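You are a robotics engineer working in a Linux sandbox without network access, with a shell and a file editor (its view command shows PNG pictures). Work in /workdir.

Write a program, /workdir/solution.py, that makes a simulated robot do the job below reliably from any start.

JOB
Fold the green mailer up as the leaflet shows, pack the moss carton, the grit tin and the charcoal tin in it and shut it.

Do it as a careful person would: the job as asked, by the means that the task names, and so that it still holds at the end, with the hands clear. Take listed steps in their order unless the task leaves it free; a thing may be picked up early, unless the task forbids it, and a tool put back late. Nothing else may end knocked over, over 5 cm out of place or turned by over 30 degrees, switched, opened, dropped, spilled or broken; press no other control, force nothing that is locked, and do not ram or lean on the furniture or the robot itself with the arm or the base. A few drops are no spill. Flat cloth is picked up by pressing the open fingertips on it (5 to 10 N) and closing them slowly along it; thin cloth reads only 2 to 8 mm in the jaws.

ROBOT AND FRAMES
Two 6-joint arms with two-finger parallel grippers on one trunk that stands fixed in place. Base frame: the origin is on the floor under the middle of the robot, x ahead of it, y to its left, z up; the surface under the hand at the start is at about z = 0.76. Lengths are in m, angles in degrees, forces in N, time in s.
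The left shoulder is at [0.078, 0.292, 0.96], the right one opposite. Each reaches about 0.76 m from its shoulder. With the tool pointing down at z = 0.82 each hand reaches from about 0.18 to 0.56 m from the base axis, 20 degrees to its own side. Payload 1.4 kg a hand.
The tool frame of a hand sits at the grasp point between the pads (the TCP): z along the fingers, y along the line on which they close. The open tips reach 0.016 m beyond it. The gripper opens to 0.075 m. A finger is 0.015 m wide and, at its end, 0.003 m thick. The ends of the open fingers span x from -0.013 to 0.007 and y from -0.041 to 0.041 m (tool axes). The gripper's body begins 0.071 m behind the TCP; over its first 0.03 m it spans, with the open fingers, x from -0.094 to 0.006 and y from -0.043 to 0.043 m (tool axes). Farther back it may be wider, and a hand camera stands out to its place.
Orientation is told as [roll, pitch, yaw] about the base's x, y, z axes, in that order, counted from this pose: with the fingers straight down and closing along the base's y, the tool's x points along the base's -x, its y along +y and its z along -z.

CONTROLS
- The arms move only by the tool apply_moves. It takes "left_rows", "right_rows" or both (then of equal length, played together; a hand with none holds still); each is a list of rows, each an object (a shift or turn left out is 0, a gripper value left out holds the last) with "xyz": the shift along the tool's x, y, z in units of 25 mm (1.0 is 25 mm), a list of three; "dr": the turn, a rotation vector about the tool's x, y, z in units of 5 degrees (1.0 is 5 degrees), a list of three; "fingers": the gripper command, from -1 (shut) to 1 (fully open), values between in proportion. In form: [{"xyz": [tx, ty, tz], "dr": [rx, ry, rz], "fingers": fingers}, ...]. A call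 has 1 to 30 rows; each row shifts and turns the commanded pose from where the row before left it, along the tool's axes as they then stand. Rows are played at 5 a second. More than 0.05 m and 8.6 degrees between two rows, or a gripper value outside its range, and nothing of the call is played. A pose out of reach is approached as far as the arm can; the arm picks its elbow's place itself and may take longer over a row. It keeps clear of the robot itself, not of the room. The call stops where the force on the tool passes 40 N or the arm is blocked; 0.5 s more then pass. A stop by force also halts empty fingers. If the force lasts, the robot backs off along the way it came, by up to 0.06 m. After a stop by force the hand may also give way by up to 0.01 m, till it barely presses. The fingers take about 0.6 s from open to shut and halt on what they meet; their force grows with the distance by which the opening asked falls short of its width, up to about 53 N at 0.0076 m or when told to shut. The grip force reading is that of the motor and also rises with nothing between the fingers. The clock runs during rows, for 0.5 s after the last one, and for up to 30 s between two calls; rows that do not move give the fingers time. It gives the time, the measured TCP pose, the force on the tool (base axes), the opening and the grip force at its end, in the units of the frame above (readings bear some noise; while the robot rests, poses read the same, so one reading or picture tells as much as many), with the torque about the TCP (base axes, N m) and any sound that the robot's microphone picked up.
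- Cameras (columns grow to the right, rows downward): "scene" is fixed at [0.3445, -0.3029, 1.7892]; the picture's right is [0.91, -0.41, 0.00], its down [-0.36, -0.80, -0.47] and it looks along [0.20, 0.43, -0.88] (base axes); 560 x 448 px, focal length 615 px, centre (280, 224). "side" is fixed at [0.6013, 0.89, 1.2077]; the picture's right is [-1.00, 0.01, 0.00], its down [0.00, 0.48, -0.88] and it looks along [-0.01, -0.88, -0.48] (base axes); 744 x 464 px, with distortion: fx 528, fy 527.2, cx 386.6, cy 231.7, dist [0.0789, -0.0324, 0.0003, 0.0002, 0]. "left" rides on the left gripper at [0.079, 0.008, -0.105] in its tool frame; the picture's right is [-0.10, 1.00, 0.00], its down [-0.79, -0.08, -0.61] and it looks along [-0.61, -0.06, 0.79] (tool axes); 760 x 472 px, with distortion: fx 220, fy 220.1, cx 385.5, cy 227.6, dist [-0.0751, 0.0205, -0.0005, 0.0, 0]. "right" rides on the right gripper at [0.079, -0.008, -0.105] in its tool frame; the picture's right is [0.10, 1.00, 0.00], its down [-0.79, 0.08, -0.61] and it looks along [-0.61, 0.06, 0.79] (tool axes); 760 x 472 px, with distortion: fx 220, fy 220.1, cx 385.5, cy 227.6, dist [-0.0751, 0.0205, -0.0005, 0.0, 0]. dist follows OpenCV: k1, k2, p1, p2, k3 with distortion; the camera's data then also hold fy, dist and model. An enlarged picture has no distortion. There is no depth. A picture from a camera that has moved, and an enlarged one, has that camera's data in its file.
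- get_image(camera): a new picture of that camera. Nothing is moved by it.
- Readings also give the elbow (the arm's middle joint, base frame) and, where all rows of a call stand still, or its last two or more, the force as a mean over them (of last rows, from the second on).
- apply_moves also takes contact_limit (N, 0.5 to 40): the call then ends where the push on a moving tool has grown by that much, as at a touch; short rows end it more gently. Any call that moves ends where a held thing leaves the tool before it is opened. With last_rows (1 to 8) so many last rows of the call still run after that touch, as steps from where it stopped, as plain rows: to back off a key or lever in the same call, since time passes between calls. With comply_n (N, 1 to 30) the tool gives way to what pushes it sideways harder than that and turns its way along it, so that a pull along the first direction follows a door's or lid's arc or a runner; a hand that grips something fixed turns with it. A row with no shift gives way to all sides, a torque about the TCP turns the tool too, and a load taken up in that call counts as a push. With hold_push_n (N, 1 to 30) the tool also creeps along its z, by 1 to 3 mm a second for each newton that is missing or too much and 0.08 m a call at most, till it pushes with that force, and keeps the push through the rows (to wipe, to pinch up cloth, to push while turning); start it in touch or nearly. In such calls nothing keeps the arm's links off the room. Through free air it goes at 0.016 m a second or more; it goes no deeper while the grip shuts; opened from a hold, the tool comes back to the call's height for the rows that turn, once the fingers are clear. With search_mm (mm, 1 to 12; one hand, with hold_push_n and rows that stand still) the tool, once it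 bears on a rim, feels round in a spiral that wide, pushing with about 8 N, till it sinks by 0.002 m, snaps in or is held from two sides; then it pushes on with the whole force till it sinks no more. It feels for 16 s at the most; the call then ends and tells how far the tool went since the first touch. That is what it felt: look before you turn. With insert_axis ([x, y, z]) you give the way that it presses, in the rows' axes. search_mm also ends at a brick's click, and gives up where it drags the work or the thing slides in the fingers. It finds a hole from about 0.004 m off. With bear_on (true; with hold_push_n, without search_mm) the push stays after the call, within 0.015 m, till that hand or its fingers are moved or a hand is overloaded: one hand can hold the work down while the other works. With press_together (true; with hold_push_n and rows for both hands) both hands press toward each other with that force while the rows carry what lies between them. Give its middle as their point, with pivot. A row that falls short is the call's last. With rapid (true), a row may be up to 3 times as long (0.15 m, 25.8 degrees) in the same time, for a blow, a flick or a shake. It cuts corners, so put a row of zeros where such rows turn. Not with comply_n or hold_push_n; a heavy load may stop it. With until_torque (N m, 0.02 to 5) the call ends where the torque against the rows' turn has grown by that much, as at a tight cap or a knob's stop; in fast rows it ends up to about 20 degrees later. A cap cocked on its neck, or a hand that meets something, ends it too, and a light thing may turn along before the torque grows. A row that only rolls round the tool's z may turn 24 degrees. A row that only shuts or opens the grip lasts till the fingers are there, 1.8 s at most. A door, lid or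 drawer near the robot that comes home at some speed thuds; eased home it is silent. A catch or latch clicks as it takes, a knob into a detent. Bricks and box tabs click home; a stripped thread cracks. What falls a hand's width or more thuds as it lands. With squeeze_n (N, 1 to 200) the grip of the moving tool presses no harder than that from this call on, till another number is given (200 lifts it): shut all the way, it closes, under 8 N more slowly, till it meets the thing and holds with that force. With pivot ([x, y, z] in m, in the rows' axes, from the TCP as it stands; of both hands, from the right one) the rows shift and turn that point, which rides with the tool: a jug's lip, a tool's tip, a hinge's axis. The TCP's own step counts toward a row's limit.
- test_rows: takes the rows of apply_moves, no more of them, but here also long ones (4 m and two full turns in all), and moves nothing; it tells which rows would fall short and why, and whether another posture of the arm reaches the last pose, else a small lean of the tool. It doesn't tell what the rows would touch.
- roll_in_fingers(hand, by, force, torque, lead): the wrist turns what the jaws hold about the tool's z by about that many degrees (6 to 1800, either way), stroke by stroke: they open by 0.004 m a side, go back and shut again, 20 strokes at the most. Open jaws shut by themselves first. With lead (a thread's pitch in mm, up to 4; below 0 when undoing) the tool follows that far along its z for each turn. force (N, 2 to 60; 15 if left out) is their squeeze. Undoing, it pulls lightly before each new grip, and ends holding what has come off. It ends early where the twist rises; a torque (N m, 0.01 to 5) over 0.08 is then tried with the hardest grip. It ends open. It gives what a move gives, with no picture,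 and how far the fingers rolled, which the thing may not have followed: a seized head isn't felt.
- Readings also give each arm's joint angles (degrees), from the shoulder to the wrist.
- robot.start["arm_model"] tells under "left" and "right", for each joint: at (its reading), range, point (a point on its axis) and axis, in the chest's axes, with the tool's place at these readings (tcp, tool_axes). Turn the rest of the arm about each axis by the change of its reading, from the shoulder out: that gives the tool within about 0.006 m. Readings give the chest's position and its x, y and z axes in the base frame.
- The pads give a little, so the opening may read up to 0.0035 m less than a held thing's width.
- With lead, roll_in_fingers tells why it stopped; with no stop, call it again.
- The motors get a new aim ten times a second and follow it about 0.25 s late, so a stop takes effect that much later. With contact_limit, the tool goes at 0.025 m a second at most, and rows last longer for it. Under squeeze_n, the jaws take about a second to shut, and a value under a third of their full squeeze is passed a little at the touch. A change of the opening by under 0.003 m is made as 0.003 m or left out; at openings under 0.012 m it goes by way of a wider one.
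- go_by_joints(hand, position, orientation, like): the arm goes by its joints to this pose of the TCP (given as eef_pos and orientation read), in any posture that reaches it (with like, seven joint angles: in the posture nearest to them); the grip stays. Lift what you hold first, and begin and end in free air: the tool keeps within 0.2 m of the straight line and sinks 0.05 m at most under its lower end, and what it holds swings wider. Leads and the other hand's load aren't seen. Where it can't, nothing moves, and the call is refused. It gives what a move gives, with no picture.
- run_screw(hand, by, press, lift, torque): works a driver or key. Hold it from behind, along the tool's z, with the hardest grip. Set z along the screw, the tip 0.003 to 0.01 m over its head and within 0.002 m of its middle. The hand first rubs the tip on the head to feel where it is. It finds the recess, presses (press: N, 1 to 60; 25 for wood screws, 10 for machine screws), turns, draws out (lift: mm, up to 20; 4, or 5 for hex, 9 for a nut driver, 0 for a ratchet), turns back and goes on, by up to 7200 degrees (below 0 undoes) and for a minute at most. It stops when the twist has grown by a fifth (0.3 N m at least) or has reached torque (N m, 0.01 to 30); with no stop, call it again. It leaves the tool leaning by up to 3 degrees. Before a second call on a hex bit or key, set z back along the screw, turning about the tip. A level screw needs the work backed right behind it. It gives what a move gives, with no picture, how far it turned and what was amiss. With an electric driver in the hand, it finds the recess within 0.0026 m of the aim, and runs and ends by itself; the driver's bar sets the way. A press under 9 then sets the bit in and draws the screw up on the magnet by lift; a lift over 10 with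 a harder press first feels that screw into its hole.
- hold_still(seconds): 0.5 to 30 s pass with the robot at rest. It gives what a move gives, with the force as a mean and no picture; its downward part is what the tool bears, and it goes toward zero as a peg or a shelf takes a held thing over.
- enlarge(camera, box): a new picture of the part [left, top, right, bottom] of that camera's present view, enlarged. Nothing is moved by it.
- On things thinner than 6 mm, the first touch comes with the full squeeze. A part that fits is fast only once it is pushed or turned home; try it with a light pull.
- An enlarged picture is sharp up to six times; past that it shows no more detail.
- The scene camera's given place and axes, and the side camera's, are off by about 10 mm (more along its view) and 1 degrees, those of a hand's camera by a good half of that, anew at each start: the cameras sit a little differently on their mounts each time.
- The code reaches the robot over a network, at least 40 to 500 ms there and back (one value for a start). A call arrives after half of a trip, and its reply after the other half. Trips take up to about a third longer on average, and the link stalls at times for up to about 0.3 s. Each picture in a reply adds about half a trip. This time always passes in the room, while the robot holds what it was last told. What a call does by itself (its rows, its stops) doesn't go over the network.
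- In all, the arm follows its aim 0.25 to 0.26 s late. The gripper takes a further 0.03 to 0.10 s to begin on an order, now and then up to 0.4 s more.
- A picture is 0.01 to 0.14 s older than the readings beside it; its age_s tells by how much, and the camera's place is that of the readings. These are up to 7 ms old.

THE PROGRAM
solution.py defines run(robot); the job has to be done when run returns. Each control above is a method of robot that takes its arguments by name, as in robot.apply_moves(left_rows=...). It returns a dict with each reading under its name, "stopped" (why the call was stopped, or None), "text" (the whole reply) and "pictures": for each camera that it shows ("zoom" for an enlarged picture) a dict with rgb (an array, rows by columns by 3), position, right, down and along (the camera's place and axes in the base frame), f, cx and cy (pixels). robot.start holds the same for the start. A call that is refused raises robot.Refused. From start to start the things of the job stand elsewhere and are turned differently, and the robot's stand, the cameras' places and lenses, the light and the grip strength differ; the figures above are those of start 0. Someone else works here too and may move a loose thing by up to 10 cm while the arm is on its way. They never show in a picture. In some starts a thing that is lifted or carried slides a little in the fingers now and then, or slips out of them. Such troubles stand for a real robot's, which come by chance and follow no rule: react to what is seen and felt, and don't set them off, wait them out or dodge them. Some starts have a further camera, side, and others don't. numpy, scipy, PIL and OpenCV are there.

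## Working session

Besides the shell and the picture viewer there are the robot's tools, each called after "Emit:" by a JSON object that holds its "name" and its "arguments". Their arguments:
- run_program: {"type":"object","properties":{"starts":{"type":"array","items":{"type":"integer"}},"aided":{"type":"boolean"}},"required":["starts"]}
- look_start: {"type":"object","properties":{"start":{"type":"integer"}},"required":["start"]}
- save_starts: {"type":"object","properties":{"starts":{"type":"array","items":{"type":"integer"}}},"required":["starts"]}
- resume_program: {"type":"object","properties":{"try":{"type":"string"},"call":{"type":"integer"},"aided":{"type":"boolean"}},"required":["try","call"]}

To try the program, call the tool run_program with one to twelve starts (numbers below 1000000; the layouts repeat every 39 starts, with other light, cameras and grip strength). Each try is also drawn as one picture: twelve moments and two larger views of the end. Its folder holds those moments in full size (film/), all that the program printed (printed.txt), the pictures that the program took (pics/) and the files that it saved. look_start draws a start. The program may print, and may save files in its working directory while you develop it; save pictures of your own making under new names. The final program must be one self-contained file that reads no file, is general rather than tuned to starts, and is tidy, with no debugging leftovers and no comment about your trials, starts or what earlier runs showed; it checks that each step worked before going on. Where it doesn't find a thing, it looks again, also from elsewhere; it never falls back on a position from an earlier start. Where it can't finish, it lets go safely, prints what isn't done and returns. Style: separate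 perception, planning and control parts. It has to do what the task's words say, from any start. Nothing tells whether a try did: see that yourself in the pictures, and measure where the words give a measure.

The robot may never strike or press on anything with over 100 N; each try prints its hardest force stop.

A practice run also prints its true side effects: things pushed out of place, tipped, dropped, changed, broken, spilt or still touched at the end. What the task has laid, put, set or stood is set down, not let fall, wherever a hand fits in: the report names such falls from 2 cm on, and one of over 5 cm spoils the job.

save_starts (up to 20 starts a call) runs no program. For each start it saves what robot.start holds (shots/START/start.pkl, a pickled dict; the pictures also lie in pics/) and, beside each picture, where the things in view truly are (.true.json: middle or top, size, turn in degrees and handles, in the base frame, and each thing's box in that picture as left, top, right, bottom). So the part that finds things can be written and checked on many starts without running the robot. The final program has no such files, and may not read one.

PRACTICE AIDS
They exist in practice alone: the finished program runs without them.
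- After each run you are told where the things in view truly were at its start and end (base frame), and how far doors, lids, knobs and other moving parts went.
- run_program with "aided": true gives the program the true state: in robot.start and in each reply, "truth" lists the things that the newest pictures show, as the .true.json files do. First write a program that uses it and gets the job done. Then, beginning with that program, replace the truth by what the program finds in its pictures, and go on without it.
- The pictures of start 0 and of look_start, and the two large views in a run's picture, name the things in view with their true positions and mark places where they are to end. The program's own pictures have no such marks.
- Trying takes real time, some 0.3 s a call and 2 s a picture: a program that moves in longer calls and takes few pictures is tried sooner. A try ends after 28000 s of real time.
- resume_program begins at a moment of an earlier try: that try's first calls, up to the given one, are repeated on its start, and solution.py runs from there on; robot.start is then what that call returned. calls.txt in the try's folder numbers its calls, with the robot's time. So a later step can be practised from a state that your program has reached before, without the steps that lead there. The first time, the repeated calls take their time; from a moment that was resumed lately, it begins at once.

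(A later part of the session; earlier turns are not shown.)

View /workdir/v/scenes0.png

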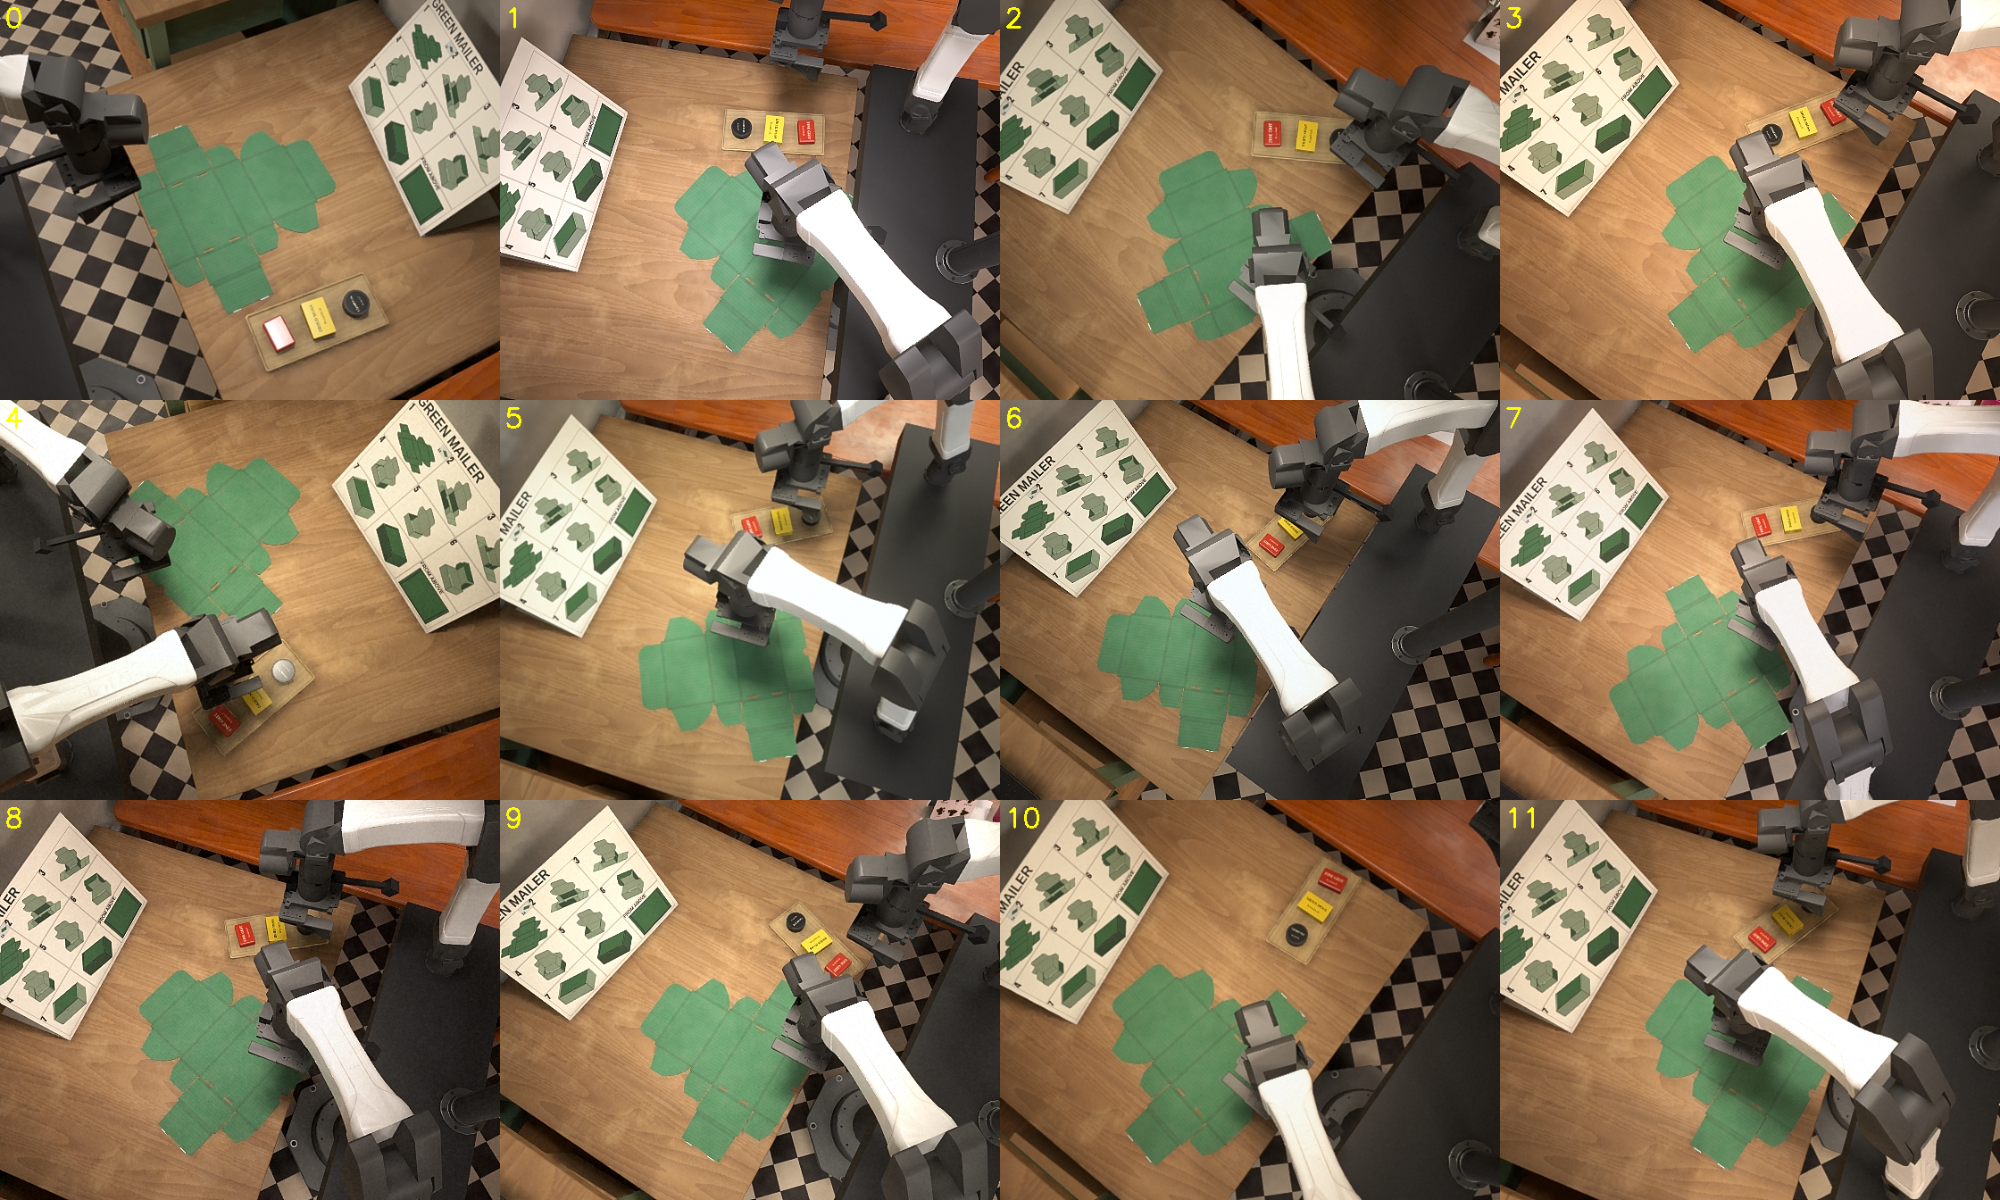

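View /workdir/v/scenes12.png

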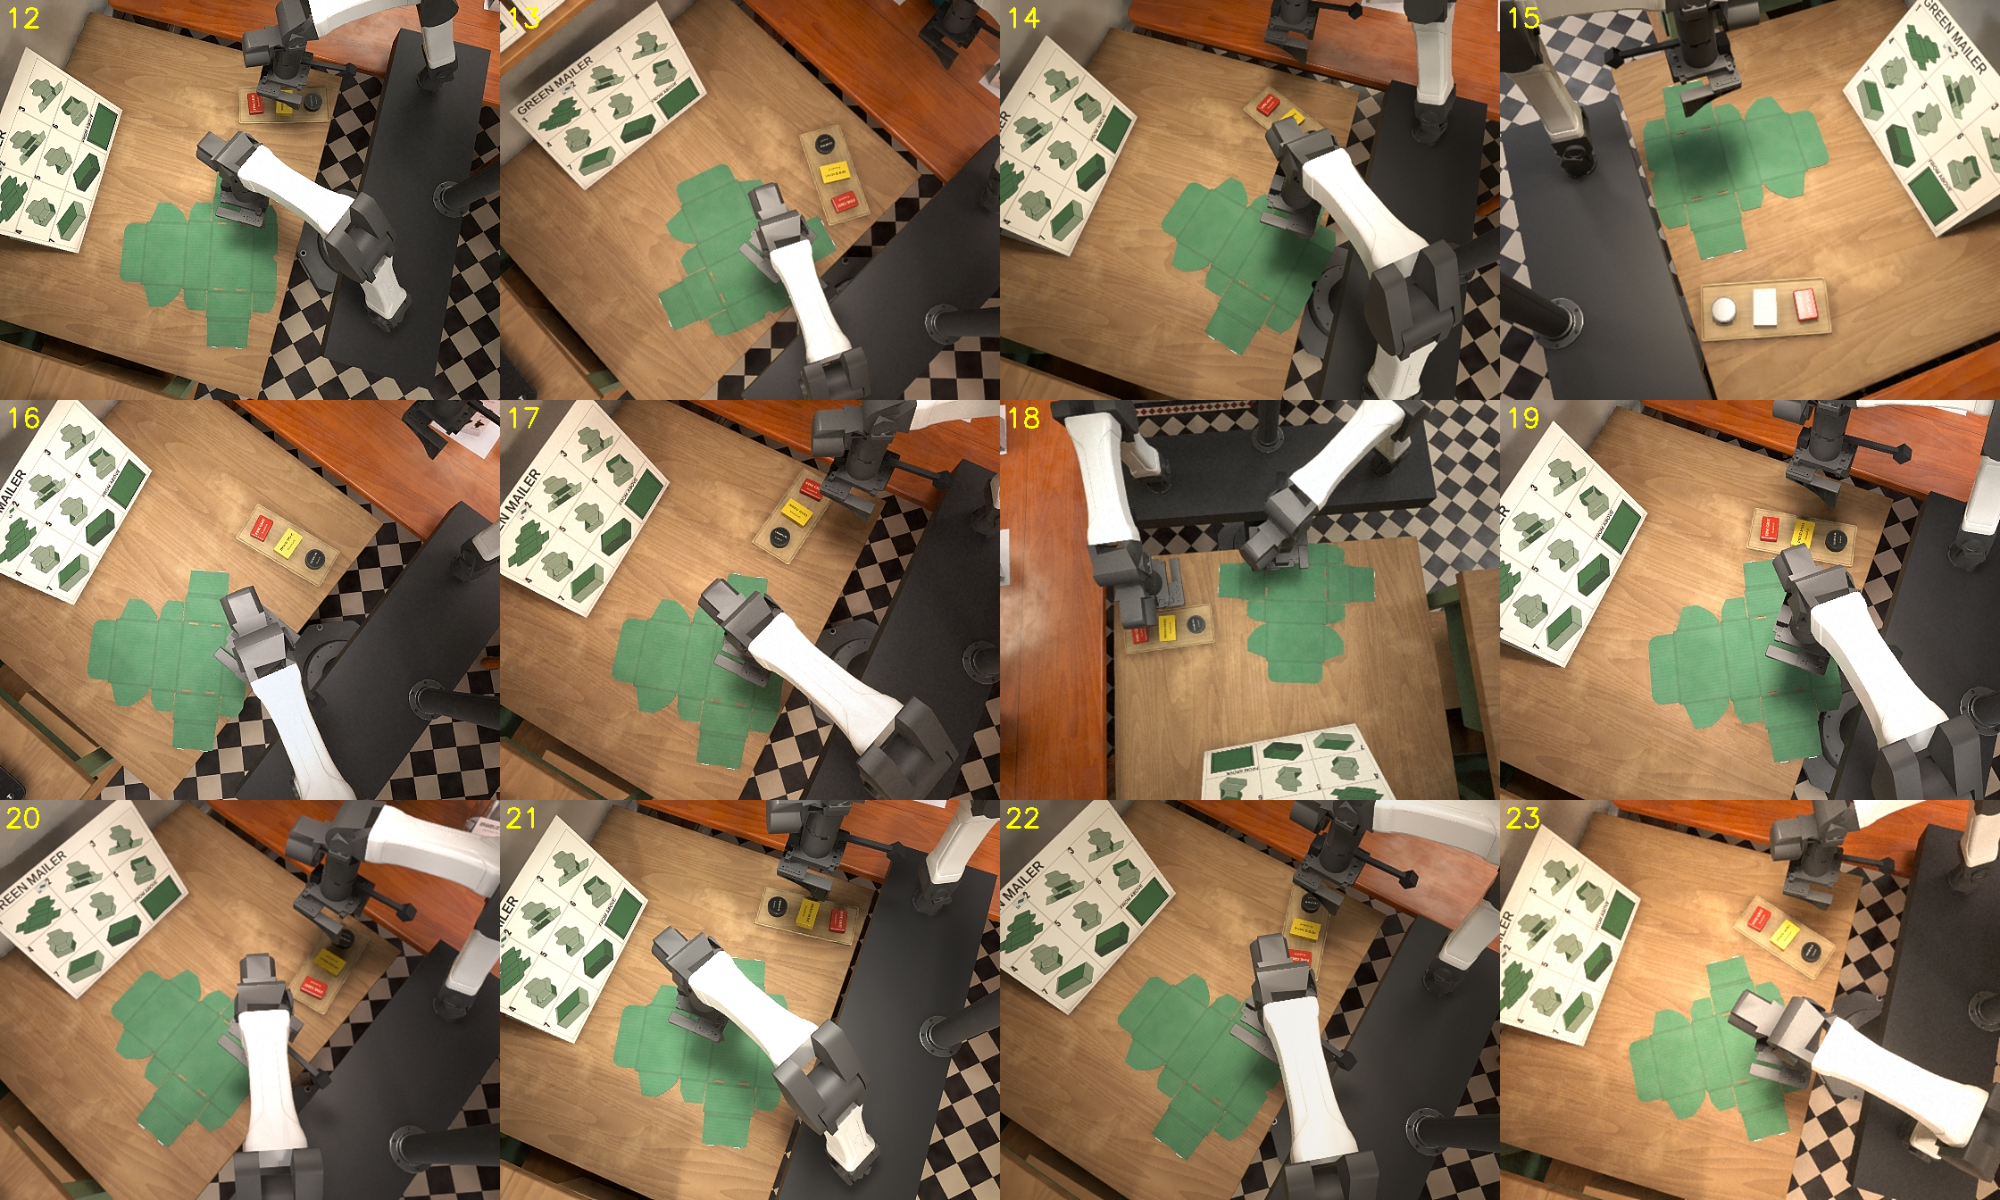

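```bash
cd /workdir; cat > solution.py <<'E'
import numpy as np
def run(robot):
    for y in (20,70,120):
        for x in (10,80,150):
            robot.enlarge(camera='scene',box=[x,y,x+110,y+88])
E
python3 - <<'E'
import json,glob,numpy as np
for s in range(25):
    T={}
    for f in glob.glob(f'/workdir/shots/{s}/pics/*.true.json'):
        for t in json.load(open(f))['things']: T[t['name']]=t
    m=T['green mailer']; 
    print(s,m['centre'][:2],m['yaw']+90,[T[k]['centre'][:2] for k in('moss carton','grit tin','charcoal tin')], json.load(open(f'/workdir/shots/{s}/pics/000_side.json'))['position'])
E
```

```text
0 [0.494, 0.217] 0.0 [[0.596, -0.098], [0.514, -0.091], [0.678, -0.104]] [0.6013, 0.89, 1.2077]
1 [0.292, 0.037] -30.0 [[0.368, -0.283], [0.287, -0.293], [0.45, -0.274]] [0.321, 0.7528, 1.1957]
2 [0.394, 0.064] -24.0 [[0.473, -0.288], [0.54, -0.241], [0.406, -0.336]] [0.2722, -1.1949, 1.38]
3 [0.342, 0.125] -19.0 [[0.452, -0.217], [0.406, -0.284], [0.498, -0.149]] [0.0816, -0.6904, 1.1951]
4 [0.412, 0.052] 29.0 [[0.441, -0.302], [0.365, -0.333], [0.517, -0.271]] [0.4534, -1.249, 1.1338]
5 [0.353, 0.237] 26.0 [[0.4, -0.132], [0.471, -0.091], [0.329, -0.173]] [0.1283, 0.9282, 1.1568]
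6 [0.337, 0.257] 27.0 [[0.357, -0.161], [0.373, -0.081], [0.341, -0.241]] [0.2443, -0.7682, 1.0479]
7 [0.433, 0.141] 61.0 [[0.467, -0.271], [0.528, -0.216], [0.406, -0.325]] [0.2964, -0.8453, 1.1347]
8 [0.397, 0.034] -21.0 [[0.445, -0.324], [0.515, -0.282], [0.374, -0.366]] [0.1994, -1.1845, 1.3777]
9 [0.448, 0.122] -1.0 [[0.462, -0.236], [0.385, -0.208], [0.539, -0.264]] [0.0029, 0.6663, 1.064]
10 [0.445, 0.153] -9.0 [[0.504, -0.292], [0.511, -0.374], [0.498, -0.21]] [-0.2205, 0.4993, 1.2046]
11 [0.362, 0.157] -12.0 [[0.433, -0.202], [0.474, -0.131], [0.392, -0.273]] [0.1454, 0.8389, 1.1051]
12 [0.431, 0.264] 14.0 [[0.412, -0.195], [0.49, -0.171], [0.334, -0.22]] [0.0823, 0.9652, 1.1897]
13 [0.357, 0.225] -18.0 [[0.382, -0.117], [0.31, -0.079], [0.455, -0.156]] [0.0011, 0.7898, 1.086]
14 [0.325, 0.075] -13.0 [[0.386, -0.309], [0.459, -0.345], [0.312, -0.273]] [0.1234, 0.7419, 1.1451]
15 [0.3, 0.289] -6.0 [[0.314, -0.078], [0.393, -0.101], [0.236, -0.054]] [0.1252, 0.9323, 1.1403]
16 [0.423, 0.254] 34.0 [[0.434, -0.121], [0.515, -0.111], [0.352, -0.131]] [0.1328, 0.8663, 1.257]
17 [0.419, 0.242] 20.0 [[0.463, -0.181], [0.455, -0.263], [0.47, -0.099]] [0.1256, -1.0179, 1.2108]
18 [0.334, 0.058] -6.0 [[0.443, -0.323], [0.449, -0.404], [0.438, -0.241]] [0.254, 0.72, 1.1156]
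19 [0.347, 0.003] 31.0 [[0.398, -0.287], [0.479, -0.272], [0.318, -0.303]] [0.1276, -0.8695, 1.0386]
20 [0.402, 0.104] 3.0 [[0.341, -0.272], [0.328, -0.191], [0.353, -0.353]] [0.0018, -0.7961, 1.1179]
21 [0.362, 0.154] 15.0 [[0.316, -0.241], [0.234, -0.25], [0.397, -0.231]] [0.0986, -0.7536, 1.1168]
22 [0.377, 0.072] -4.0 [[0.384, -0.323], [0.359, -0.245], [0.409, -0.401]] [0.1581, 0.7447, 1.0442]
23 [0.455, 0.198] 30.0 [[0.434, -0.103], [0.511, -0.13], [0.357, -0.076]] [0.1768, 0.8895, 1.1954]
24 [0.472, 0.187] -9.0 [[0.484, -0.191], [0.511, -0.114], [0.456, -0.268]] [0.1655, 0.8516, 1.033]
```

Emit:
{"name": "run_program", "arguments": {"starts": [13], "aided": true}}

```text
start 13: the program ran to its end; ended at 1 s after 9 calls; force stops 0; side effects: none; picture: runs/004_start13/film.png
truly, at the start (base frame, m): green mailer middle [0.357, 0.225, 0.721], turned -108.0 degrees; moss carton middle [0.382, -0.117, 0.736], turned 59.0 degrees; green mailer inside top [0.36, 0.224, 0.723], turned -108.0 degrees; grit tin middle [0.31, -0.079, 0.735], turned 67.0 degrees; charcoal tin middle [0.455, -0.156, 0.736], turned 66.0 degrees; plant guide card middle [0.224, -0.631, 0.829], turned -158.0 degrees; clip jar clip middle [0.329, -0.72, 0.882], turned to 150.0 degrees (shut 0.0, open 150.0); planting stick middle [0.283, -0.729, 0.879], turned -158.0 degrees; long tweezers middle [0.272, -0.729, 0.884], turned -159.0 degrees; green mailer right front ear middle [0.237, 0.143, 0.721], turned to -0.0 degrees (shut 90.0, open 0.0); clip jar middle [0.26, -0.718, 0.843], turned 88.0 degrees; green mailer right outer wall middle [0.317, 0.106, 0.721], turned to -0.0 degrees (shut 90.0, open 0.0); green mailer right wall top middle [0.306, 0.072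, 0.721], turned to 0.0 degrees (shut 90.0, open 0.0); green mailer front wall middle [0.272, 0.253, 0.721], turned to 0.0 degrees (shut 90.0, open 0.0); crumpled paper towel middle [0.242, -0.727, 0.849], turned -168.0 degrees; paper napkin middle [0.205, -0.658, 0.76], its own corners [[0.285, -0.569, 0.76], [0.115, -0.578, 0.76], [0.124, -0.747, 0.76], [0.294, -0.739, 0.76]], 100% lying open
truly, at the end (base frame, m): green mailer middle [0.357, 0.225, 0.721], turned -108.0 degrees; moss carton middle [0.382, -0.117, 0.736], turned 59.0 degrees; green mailer inside top [0.36, 0.224, 0.723], turned -108.0 degrees; grit tin middle [0.31, -0.079, 0.735], turned 67.0 degrees; charcoal tin middle [0.455, -0.156, 0.736], turned 66.0 degrees; plant guide card middle [0.224, -0.631, 0.829], turned -158.0 degrees; clip jar clip middle [0.329, -0.72, 0.882], turned to 150.0 degrees (shut 0.0, open 150.0); planting stick middle [0.283, -0.729, 0.879], turned -158.0 degrees; long tweezers middle [0.272, -0.729, 0.884], turned -159.0 degrees; green mailer right front ear middle [0.237, 0.143, 0.721], turned to -0.0 degrees (shut 90.0, open 0.0); clip jar middle [0.26, -0.718, 0.843], turned 88.0 degrees; green mailer right outer wall middle [0.317, 0.106, 0.721], turned to -0.0 degrees (shut 90.0, open 0.0); green mailer right wall top middle [0.306, 0.072, 0.721], turned to 0.0 degrees (shut 90.0, open 0.0); green mailer front wall middle [0.272, 0.253, 0.721], turned to 0.0 degrees (shut 90.0, open 0.0); crumpled paper towel middle [0.242, -0.727, 0.849], turned -168.0 degrees; paper napkin middle [0.205, -0.658, 0.76], its own corners [[0.285, -0.569, 0.76], [0.115, -0.578, 0.76], [0.124, -0.747, 0.76], [0.294, -0.739, 0.76]], 100% lying open
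truly, parts that move: clip jar clip turns from 0 (shut) to 150 (open) degrees: 150 at the start, 150 to 150 on the way, 150 at the end; green mailer right front ear turns from 90 (shut) to 0 (open) degrees: -0 at the start, -0 to -0 on the way, -0 at the end; green mailer right outer wall turns from 90 (shut) to 0 (open) degrees: -0 at the start, -0 to -0 on the way, -0 at the end; green mailer right wall top turns from 90 (shut) to 0 (open) degrees: 0 at the start, 0 to 0 on the way, 0 at the end; green mailer front wall turns from 90 (shut) to 0 (open) degrees: 0 at the start, 0 to 0 on the way, 0 at the end
```

```bash
cd /workdir; cat > t2.py <<'E'
import cv2,json,numpy as np,glob
d='runs/004_start13/pics/'
c0=json.load(open(d+'000_scene.json'))
S=5
big=np.zeros((448*S,560*S,3),np.uint8)
for f in sorted(glob.glob(d+'*zoom.png')):
    c=json.load(open(f[:-3]+'json')); im=cv2.imread(f)
    k=c0['f']*S/c['f']
    M=np.array([[k,0,c0['cx']*S-k*c['cx']],[0,k,c0['cy']*S-k*c['cy']]])
    w=cv2.warpAffine(im,M,(560*S,448*S)); m=cv2.warpAffine(np.ones(im.shape[:2],np.uint8),M,(560*S,448*S),flags=0)
    m=cv2.erode(m,np.ones((5,5)))
    big[m>0]=w[m>0]
src=np.float32([[11,110],[182,32],[231,118],[93,213]])*S
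H=cv2.getPerspectiveTransform(src,np.float32([[20,20],[1500,20],[1500,1200],[20,1200]]))
cv2.imwrite('v/leaf.png',cv2.warpPerspective(big,H,(1520,1220),flags=cv2.INTER_CUBIC))
E
python3 t2.py
```

```text
(no output)
```

View /workdir/v/leaf.png

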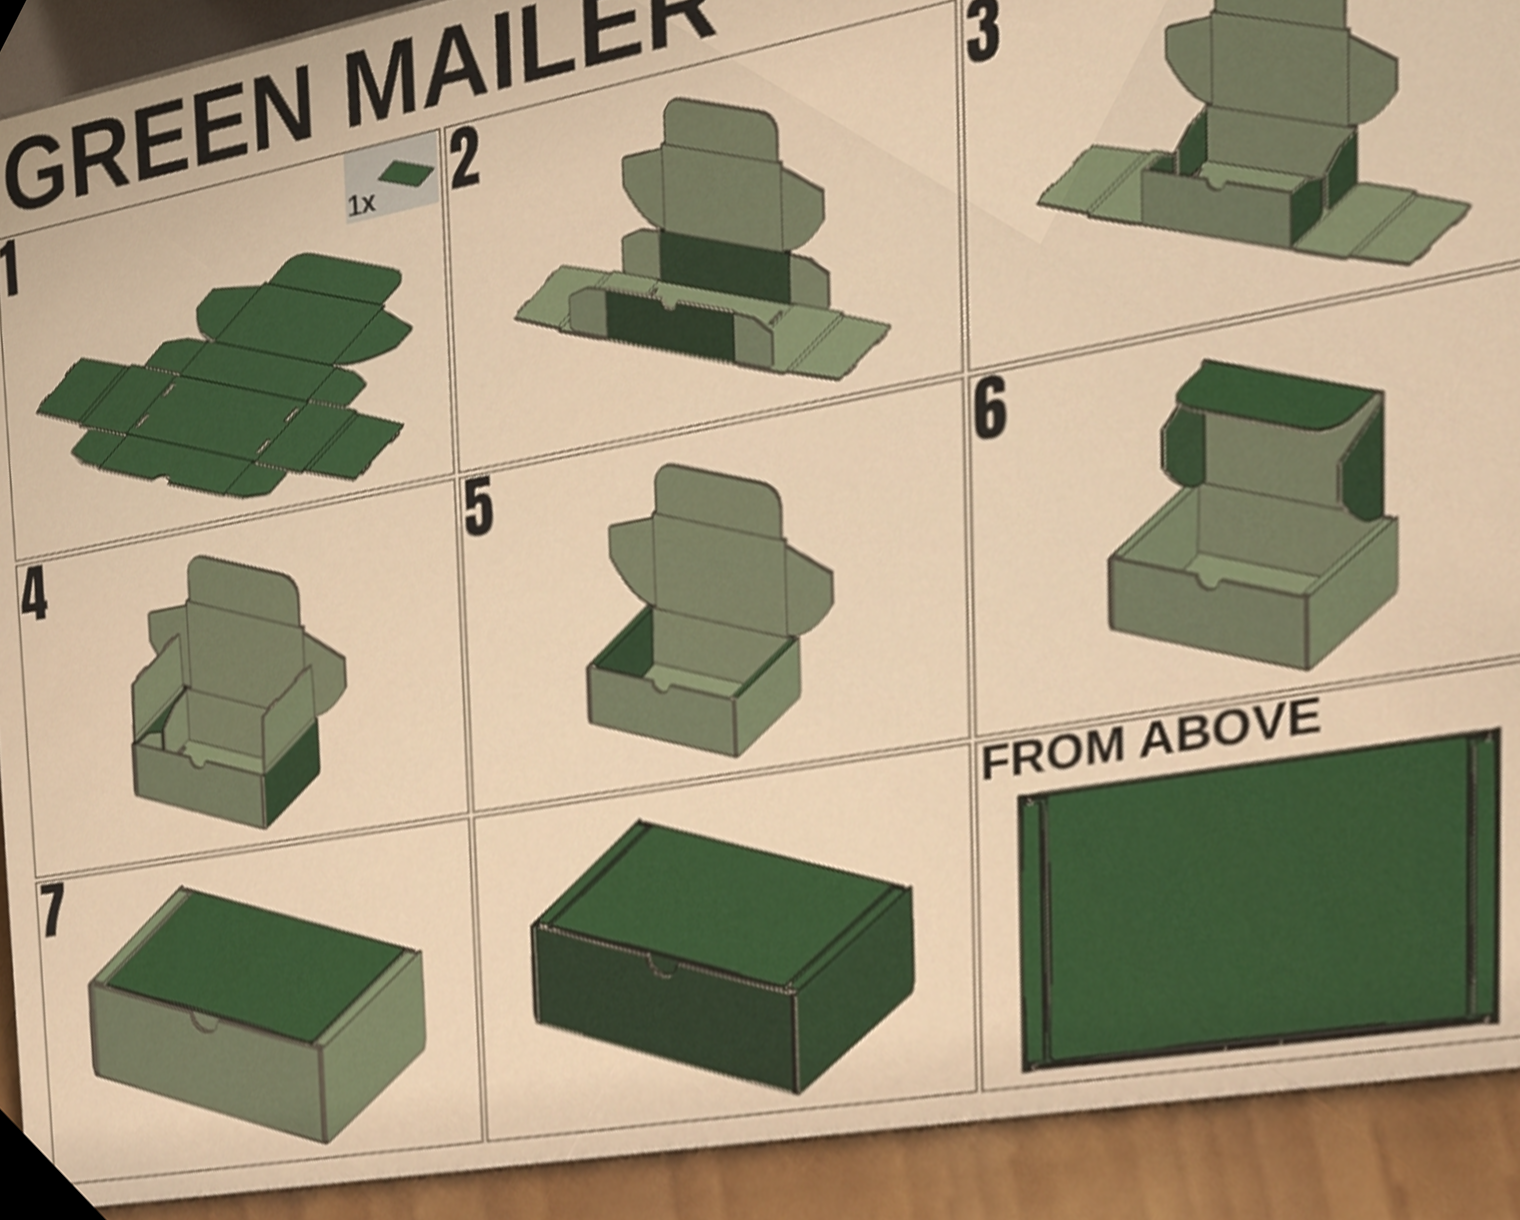

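```bash
cd /workdir; pip list 2>/dev/null | head -40; which gcc g++ cc; cat > solution.py <<'E'
import numpy as np, time
from scipy.spatial.transform import Rotation as Rot
R0=np.diag([-1.,1,-1])
def pose(r,h):
    return np.array(r[h+'_eef_pos']), Rot.from_euler('xyz',r[h+'_orientation'],degrees=True).as_matrix()@R0
def rows(p0,Ra,p1,Rb,n=None,f=None):
    w=Rot.from_matrix(Ra.T@Rb).as_rotvec()
    n=n or int(max(1,np.ceil(np.linalg.norm(p1-p0)/0.03),np.ceil(np.degrees(np.linalg.norm(w))/8)))
    out=[];R=Ra
    for i in range(n):
        d=dict(xyz=list(R.T@(p1-p0)/n/0.025),dr=list(np.degrees(w)/n/5))
        if f is not None: d['fingers']=f
        out.append(d);R=R@Rot.from_rotvec(w/n).as_matrix()
    return out
def zoom_at(robot,cam,c,P,w):
    d=np.array(P)-c['position']; u=c['cx']+c['f']*(d@c['right'])/(d@c['along']); v=c['cy']+c['f']*(d@c['down'])/(d@c['along'])
    H,W=c['rgb'].shape[:2]; h=w*H/W
    u=np.clip(u,w/2,W-w/2); v=np.clip(v,h/2,H-h/2)
    return robot.enlarge(camera=cam,box=[int(u-w/2),int(v-h/2),int(u+w/2),int(v+h/2)])
def run(robot):
    s=robot.start; cams=s['pictures']
    for y in (125,195,265):
        for x in (135,220,305):
            robot.enlarge(camera='scene',box=[x,y,x+110,y+88])
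    p,R=pose(s,'left')
    def show(r): print(r['time_s'],r['left_eef_pos'],r['left_orientation'],r['left_wrist_force'],r['left_opening'],r['stopped'],list(r.get('pictures',{})))
    t=time.time()
    r=robot.apply_moves(left_rows=[{}]); print(r['text']); print(time.time()-t)
    for i in range(3): show(robot.apply_moves(left_rows=[{}]))
    p1=np.array([0.45,0.5,0.86])
    r=robot.apply_moves(left_rows=rows(p,R,p1,R0)); show(r)
    for i in range(2): show(robot.apply_moves(left_rows=[{}]))
    zoom_at(robot,'side',cams['side'],p1+[0,0,0.07],420)
    p,R=p1,R0
    for yaw,f in ((0,-1),(80,-1),(80,1)):
        R1=Rot.from_euler('z',yaw,degrees=True).as_matrix()@R0
        r=robot.apply_moves(left_rows=rows(p,R,p1,R1,f=f)+[{}]*3); show(r); R=R1
        zoom_at(robot,'side',cams['side'],p1+[0,0,0.07],420)
    for i in range(4): show(robot.apply_moves(left_rows=[{'xyz':[0,0,0.04]}]))
    for i in range(4): show(robot.apply_moves(left_rows=[{'xyz':[0,0,-0.04]}]))
    print(robot.test_rows(left_rows=[{'xyz':[0,0,-20]}])['text'])
    print([t['name'] for t in r['truth']])
E
```

```text
which: no gcc in (/usr/local/sbin:/usr/local/bin:/usr/sbin:/usr/bin:/sbin:/bin)
which: no g++ in (/usr/local/sbin:/usr/local/bin:/usr/sbin:/usr/bin:/sbin:/bin)
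which: no cc in (/usr/local/sbin:/usr/local/bin:/usr/sbin:/usr/bin:/sbin:/bin)
```

Emit:
{"name": "run_program", "arguments": {"starts": [0], "aided": true}}

```text
start 0: the program ran to its end; ended at 25 s after 32 calls; force stops 0; side effects: none; picture: runs/005_start0/film.png
truly, at the start (base frame, m): green mailer middle [0.494, 0.217, 0.721], turned -90.0 degrees; moss carton middle [0.596, -0.098, 0.736], turned 83.0 degrees; green mailer inside top [0.498, 0.217, 0.723], turned -90.0 degrees; grit tin middle [0.514, -0.091, 0.735], turned 91.0 degrees; charcoal tin middle [0.678, -0.104, 0.736], turned 90.0 degrees; plant guide card middle [0.374, -0.631, 0.829], turned -158.0 degrees; clip jar lid middle [0.324, -0.715, 0.879], turned to 220.0 degrees (shut 0.0, open 220.0); paper napkin middle [0.355, -0.658, 0.76], its own corners [[0.435, -0.569, 0.76], [0.265, -0.578, 0.76], [0.274, -0.747, 0.76], [0.444, -0.739, 0.76]], 100% lying open; long tweezers middle [0.422, -0.729, 0.884], turned -159.0 degrees; clip jar middle [0.41, -0.718, 0.843], turned 88.0 degrees; planting stick middle [0.433, -0.729, 0.879], turned -158.0 degrees; crumpled paper towel middle [0.392, -0.727, 0.849], turned -168.0 degrees; clip jar clip middle [0.479, -0.72, 0.882], turned to 150.0 degrees (shut 0.0, open 150.0); plastic beaker middle [0.229, -0.694, 0.801], turned 180.0 degrees; green mailer front wall middle [0.405, 0.217, 0.721], turned to 0.0 degrees (shut 90.0, open 0.0); marble pebble middle [0.169, -0.703, 0.768], turned 7.0 degrees
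truly, at the end (base frame, m): green mailer middle [0.494, 0.217, 0.721], turned -90.0 degrees; moss carton middle [0.596, -0.098, 0.736], turned 83.0 degrees; green mailer inside top [0.498, 0.217, 0.723], turned -90.0 degrees; grit tin middle [0.514, -0.091, 0.735], turned 91.0 degrees; charcoal tin middle [0.678, -0.104, 0.736], turned 90.0 degrees; green mailer left inner wall middle [0.494, 0.414, 0.721], turned to 0.0 degrees (shut 90.0, open 0.0); plant guide card middle [0.374, -0.631, 0.829], turned -158.0 degrees; green mailer left wall top middle [0.494, 0.379, 0.721], turned to 0.0 degrees (shut 90.0, open 0.0); green mailer left outer wall middle [0.494, 0.343, 0.721], turned to -0.0 degrees (shut 90.0, open 0.0); green mailer left front ear middle [0.406, 0.332, 0.721], turned to -0.0 degrees (shut 90.0, open 0.0); clip jar lid middle [0.324, -0.715, 0.879], turned to 220.0 degrees (shut 0.0, open 220.0); paper napkin middle [0.355, -0.658, 0.76], its own corners [[0.435, -0.569, 0.76], [0.265, -0.578, 0.76], [0.274, -0.747, 0.76], [0.444, -0.739, 0.76]], 100% lying open; long tweezers middle [0.422, -0.729, 0.884], turned -159.0 degrees; clip jar middle [0.41, -0.718, 0.843], turned 88.0 degrees; planting stick middle [0.433, -0.729, 0.879], turned -158.0 degrees; crumpled paper towel middle [0.392, -0.727, 0.849], turned -168.0 degrees
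truly, parts that move: clip jar lid turns from 0 (shut) to 220 (open) degrees: 220 at the start, 220 to 220 on the way, 220 at the end; clip jar clip turns from 0 (shut) to 150 (open) degrees: 150 at the start, 150 to 150 on the way, 150 at the end; green mailer front wall turns from 90 (shut) to 0 (open) degrees: 0 at the start, 0 to 0 on the way, 0 at the end; green mailer left inner wall turns from 90 (shut) to 0 (open) degrees: 0 at the start, 0 to 0 on the way, 0 at the end; green mailer left wall top turns from 90 (shut) to 0 (open) degrees: 0 at the start, 0 to 0 on the way, 0 at the end; green mailer left outer wall turns from 90 (shut) to 0 (open) degrees: -0 at the start, -0 to -0 on the way, -0 at the end; green mailer left front ear turns from 90 (shut) to 0 (open) degrees: -0 at the start, -0 to -0 on the way, -0 at the end
t: [-0.04, -0.02, 0.0]
left_opening: 0.075
left_gripper_force: 0.1
left_joint angles: [23.8, 3.6, 0.0, 94.8, 81.7, 90.2, 23.8]
left_elbow: [0.0929, 0.285, 1.223]
right_eef_pos: [0.3534, -0.496, 0.9304]
right_orientation: [-1.0, -0.4, -0.1]
right_wrist_force: [-0.4, 0.2, 0.7]
right_mean force: [-0.12, 0.1, -0.04]
right_moment: [-0.02, -0.02, -0.02]
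right_opening: 0.075
right_gripper_force: 0.1
right_joint angles: [-29.9, 26.0, 0.0, 83.8, 69.4, 90.7, -29.7]
right_elbow: [0.1779, -0.368, 1.197]
left joints allow a turn about the tool's z of: [150.0, -90.0]
chest position: [0.0, 0.0001, 0.96]
chest axes: [[1.0, 0.0, 0.0], [0.0, 1.0, 0.0], [0.0, 0.0, 1.0]]
0.8175332546234131
3.7 [0.2795, 0.1846, 1.0068] [0.2, -0.1, 0.0] [0.0, 0.3, 0.0] 0.075 None []
4.6 [0.2795, 0.1846, 1.0068] [0.2, -0.1, 0.0] [0.6, 0.1, 0.1] 0.075 None []
5.4 [0.2795, 0.1846, 1.0068] [0.2, -0.1, 0.0] [-0.5, -0.2, -0.5] 0.075 None []
8.7 [0.4497, 0.5002, 0.8611] [0.3, -0.2, 0.0] [-6.8, -3.1, -1.4] 0.075 None []
9.5 [0.4502, 0.5005, 0.8612] [0.4, -0.3, 0.0] [-1.4, -0.9, -0.1] 0.075 None []
10.3 [0.4502, 0.5005, 0.8612] [0.4, -0.3, 0.0] [-0.8, -0.7, -0.8] 0.075 None []
12.4 [0.4502, 0.5004, 0.8614] [0.3, -0.1, -0.1] [-2.3, -2.2, -0.3] 0.0 None []
16.1 [0.4492, 0.4985, 0.8568] [0.5, 0.3, 79.6] [1.1, 1.0, 0.4] 0.0 None []
18.1 [0.4498, 0.4997, 0.86] [0.2, 0.1, 79.8] [-1.5, -0.9, 0.3] 0.075 None []
19.2 [0.45, 0.4996, 0.8599] [0.2, 0.1, 79.8] [-1.5, -1.0, -0.5] 0.075 None []
20.1 [0.4506, 0.4989, 0.8586] [0.1, 0.1, 79.7] [-2.1, -0.1, 0.4] 0.075 None []
20.9 [0.4509, 0.4986, 0.8585] [0.1, 0.1, 79.6] [4.8, 3.3, 0.8] 0.075 None []
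21.7 [0.4498, 0.5, 0.8568] [0.1, 0.0, 79.8] [1.1, 1.1, 0.7] 0.075 None []
22.6 [0.4499, 0.4996, 0.857] [0.1, 0.1, 79.8] [0.3, -0.2, -0.2] 0.075 None []
23.5 [0.4509, 0.4985, 0.8574] [0.0, 0.0, 79.6] [5.8, 3.9, -0.3] 0.075 None []
24.3 [0.4499, 0.4995, 0.857] [0.1, 0.1, 79.8] [-0.5, -0.4, -0.7] 0.075 None []
25.1 [0.449, 0.4997, 0.857] [0.2, 0.2, 79.8] [-6.7, -3.7, -0.9] 0.075 None []
left hand would fall short: row 1 (row 1: joint 4 at its end (1 is at the shoulder); short by 0.412 m and 0.0 degrees; no clear posture reaches the last pose from here)
['green mailer', 'moss carton', 'green mailer inside', 'grit tin', 'charcoal tin', 'plant guide card', 'green mailer left inner wall', 'green mailer left wall top', 'green mailer left outer wall', 'green mailer left front ear', 'clip jar lid', 'paper napkin', 'long tweezers', 'clip jar', 'planting stick', 'crumpled paper towel']
```

```bash
cd /workdir; ls runs/005_start0/pics | grep png | tr '\n' ' '; cat > mont.py <<'E'
import sys,cv2,numpy as np,os
# usage: mont.py out cols width files...
def mont(out,cols,w,files,crop=None):
    ims=[]
    for f in files:
        im=cv2.imread(f)
        if crop: im=im[crop[1]:crop[3],crop[0]:crop[2]]
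        im=cv2.resize(im,(w,int(w*im.shape[0]/im.shape[1])),interpolation=cv2.INTER_AREA if w<im.shape[1] else cv2.INTER_CUBIC)
        cv2.putText(im,os.path.basename(f)[:-4],(4,16),0,0.55,(0,255,255),2); ims.append(im)
    h=max(i.shape[0] for i in ims)
    ims=[np.pad(i,((0,h-i.shape[0]),(0,0),(0,0))) for i in ims]
    while len(ims)%cols: ims.append(np.zeros_like(ims[0]))
    cv2.imwrite(out,np.vstack([np.hstack(ims[i:i+cols]) for i in range(0,len(ims),cols)]))
if __name__=='__main__': mont(sys.argv[1],int(sys.argv[2]),int(sys.argv[3]),sys.argv[4:])
E
python3 mont.py v/a.png 2 744 runs/005_start0/pics/01[0-3]_zoom.png
```

```text
000_left.png 000_right.png 000_scene.png 000_side.png 001_zoom.png 002_zoom.png 003_zoom.png 004_zoom.png 005_zoom.png 006_zoom.png 007_zoom.png 008_zoom.png 009_zoom.png 018_zoom.png 021_zoom.png 024_zoom.png 026_zoom.png [ WARN:0@0.009] global loadsave.cpp:275 findDecoder imread_('runs/005_start0/pics/01[0-3]_zoom.png'): can't open/read file: check file path/integrity
Traceback (most recent call last):
  File "/workdir/mont.py", line 14, in <module>
    if __name__=='__main__': mont(sys.argv[1],int(sys.argv[2]),int(sys.argv[3]),sys.argv[4:])
                             ~~~~^^^^^^^^^^^^^^^^^^^^^^^^^^^^^^^^^^^^^^^^^^^^^^^^^^^^^^^^^^^^
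  File "/workdir/mont.py", line 8, in mont
    im=cv2.resize(im,(w,int(w*im.shape[0]/im.shape[1])),interpolation=cv2.INTER_AREA if w<im.shape[1] else cv2.INTER_CUBIC)
                              ^^^^^^^^
AttributeError: 'NoneType' object has no attribute 'shape'
```

View /workdir/v/a.png

```text
The path /workdir/v/a.png does not exist. Please provide a valid path.
```

```bash
cd /workdir; python3 mont.py v/a.png 2 744 runs/005_start0/pics/0{18,21,24,26}_zoom.png; head -24 runs/005_start0/printed.txt | cut -c1-200 | head -12
```

```text
time_s: 2.9
left_eef_pos: [0.2795, 0.1846, 1.0068]
left_orientation: [0.2, -0.1, 0.0]
left_wrist_force: [-0.2, 0.0, 0.0]
left_mean force: [0.05, 0.16, -0.1]
left_moment: [-0.04, -0.02, 0.0]
left_opening: 0.075
left_gripper_force: 0.1
left_joint angles: [23.8, 3.6, 0.0, 94.8, 81.7, 90.2, 23.8]
left_elbow: [0.0929, 0.285, 1.223]
right_eef_pos: [0.3534, -0.496, 0.9304]
right_orientation: [-1.0, -0.4, -0.1]
```

View /workdir/v/a.png

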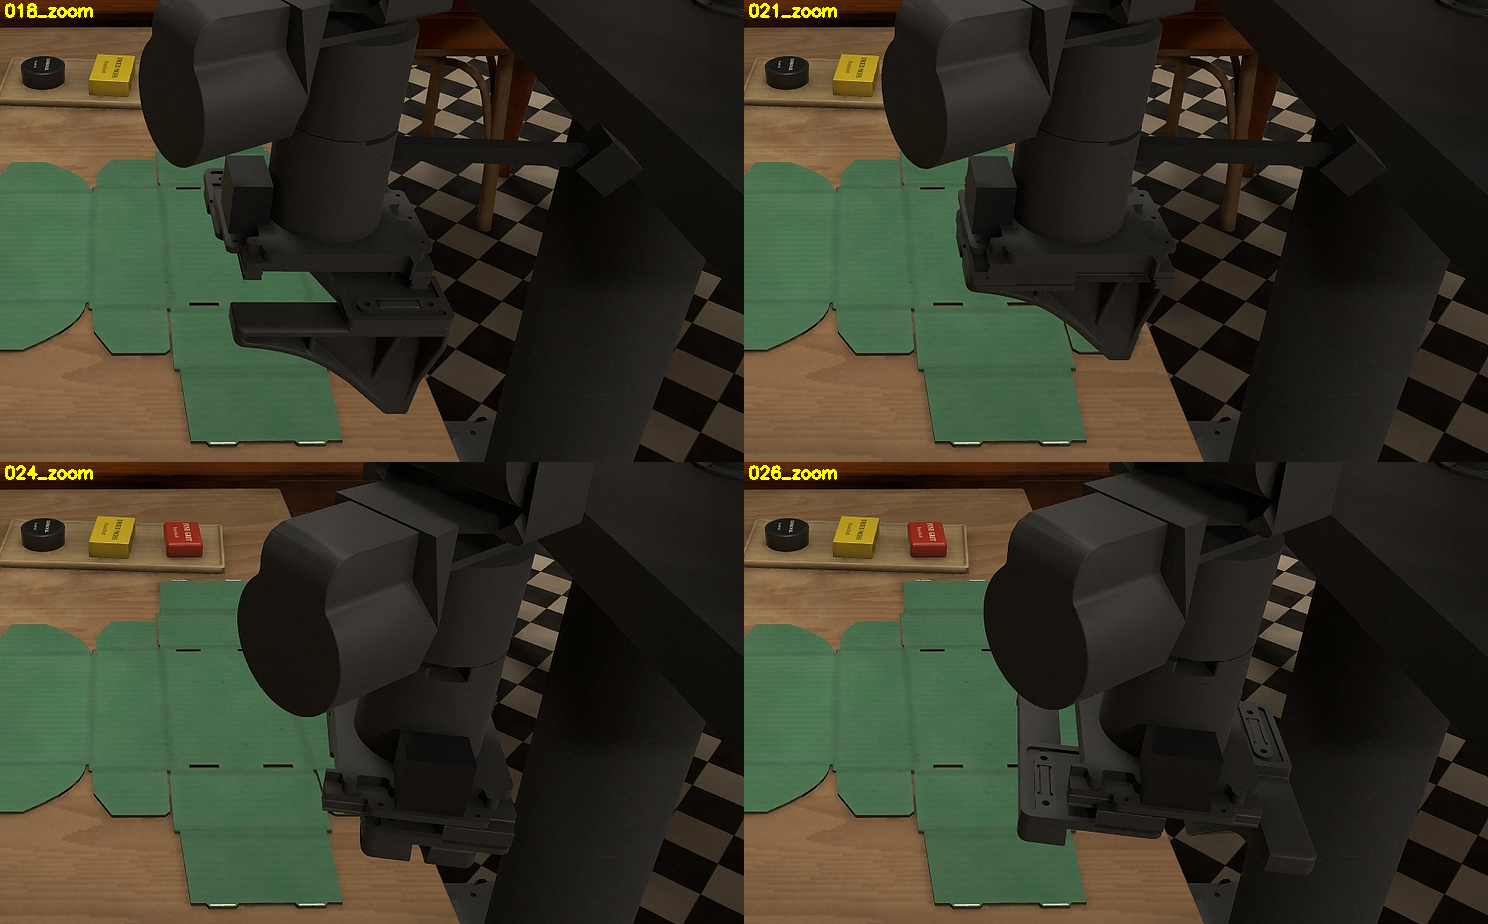

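```bash
cd /workdir; cat > t3.py <<'E'
import cv2,json,numpy as np,glob
d='runs/005_start0/pics/'
res=0.0004
u=np.arange(0.34,0.82,res); v=np.arange(0.47,-0.04,-res)
U,V=np.meshgrid(u,v); P=np.stack([U,V,np.full_like(U,0.723)],-1)
out=np.zeros(U.shape+(3,),np.uint8); best=np.full(U.shape,-1.)
for f in sorted(glob.glob(d+'00?_zoom.png')):
    c=json.load(open(f[:-3]+'json')); im=cv2.imread(f)
    D=P-c['position']; z=D@c['along']
    x=(c['cx']+c['f']*(D@c['right'])/z).astype('f4'); y=(c['cy']+c['f']*(D@c['down'])/z).astype('f4')
    m=np.minimum(np.minimum(x,im.shape[1]-x),np.minimum(y,im.shape[0]-y))
    w=cv2.remap(im,x,y,cv2.INTER_LINEAR); k=(m>best)&(m>0); out[k]=w[k]; best[k]=m[k]
cv2.imwrite('v/blank0.png',out); print(out.shape)
E
python3 t3.py
cat > solution.py <<'E'
import numpy as np, time
from scipy.spatial.transform import Rotation as Rot
R0=np.diag([-1.,1,-1])
def pose(r,h):
    return np.array(r[h+'_eef_pos']), Rot.from_euler('xyz',r[h+'_orientation'],degrees=True).as_matrix()@R0
def rows(p0,Ra,p1,Rb,n=None,f=None):
    w=Rot.from_matrix(Ra.T@Rb).as_rotvec()
    n=n or int(max(1,np.ceil(np.linalg.norm(p1-p0)/0.03),np.ceil(np.degrees(np.linalg.norm(w))/8)))
    out=[];R=Ra
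    for i in range(n):
        d=dict(xyz=list(R.T@(p1-p0)/n/0.025),dr=list(np.degrees(w)/n/5))
        if f is not None: d['fingers']=f
        out.append(d);R=R@Rot.from_rotvec(w/n).as_matrix()
    return out
def zoom_at(robot,cam,c,P,w):
    d=np.array(P)-c['position']; u=c['cx']+c['f']*(d@c['right'])/(d@c['along']); v=c['cy']+c['f']*(d@c['down'])/(d@c['along'])
    H,W=c['rgb'].shape[:2]; h=w*H/W
    u=np.clip(u,w/2,W-w/2); v=np.clip(v,h/2,H-h/2)
    return robot.enlarge(camera=cam,box=[int(u-w/2),int(v-h/2),int(u+w/2),int(v+h/2)])
def run(robot):
    s=robot.start; cams=s['pictures']
    p,R=pose(s,'left')
    def show(r): print(r['time_s'],r['left_eef_pos'],r['left_orientation'],r['left_wrist_force'],r['left_opening'],r['stopped'],r['left_joint angles'])
    p1=np.array([0.50,0.22,0.85])
    d=p1-cams['side']['position']; d/=np.linalg.norm(d)
    # tool z horizontal-ish, perpendicular to the view
    z=np.array([1.,0,0]); z-=d*(z@d); z/=np.linalg.norm(z)
    z2=np.cross(z,d); z2*=-np.sign(z2[2]); z=(z+z2)/np.sqrt(2)
    for k,(ang,f) in enumerate(((0,-1),(0,1),(90,1),(90,-1))):
        y=-d; x=np.cross(y,z); R1=np.stack([x,y,z],1)@Rot.from_euler('z',ang,degrees=True).as_matrix()
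        r=robot.apply_moves(left_rows=rows(p,R,p1,R1,f=f)+[{}]*3); show(r); R=R1; p=p1
        zoom_at(robot,'side',cams['side'],p1-0.05*z,260)
        robot.get_image(camera='left')
E
```

```text
(1275, 1200, 3)
```

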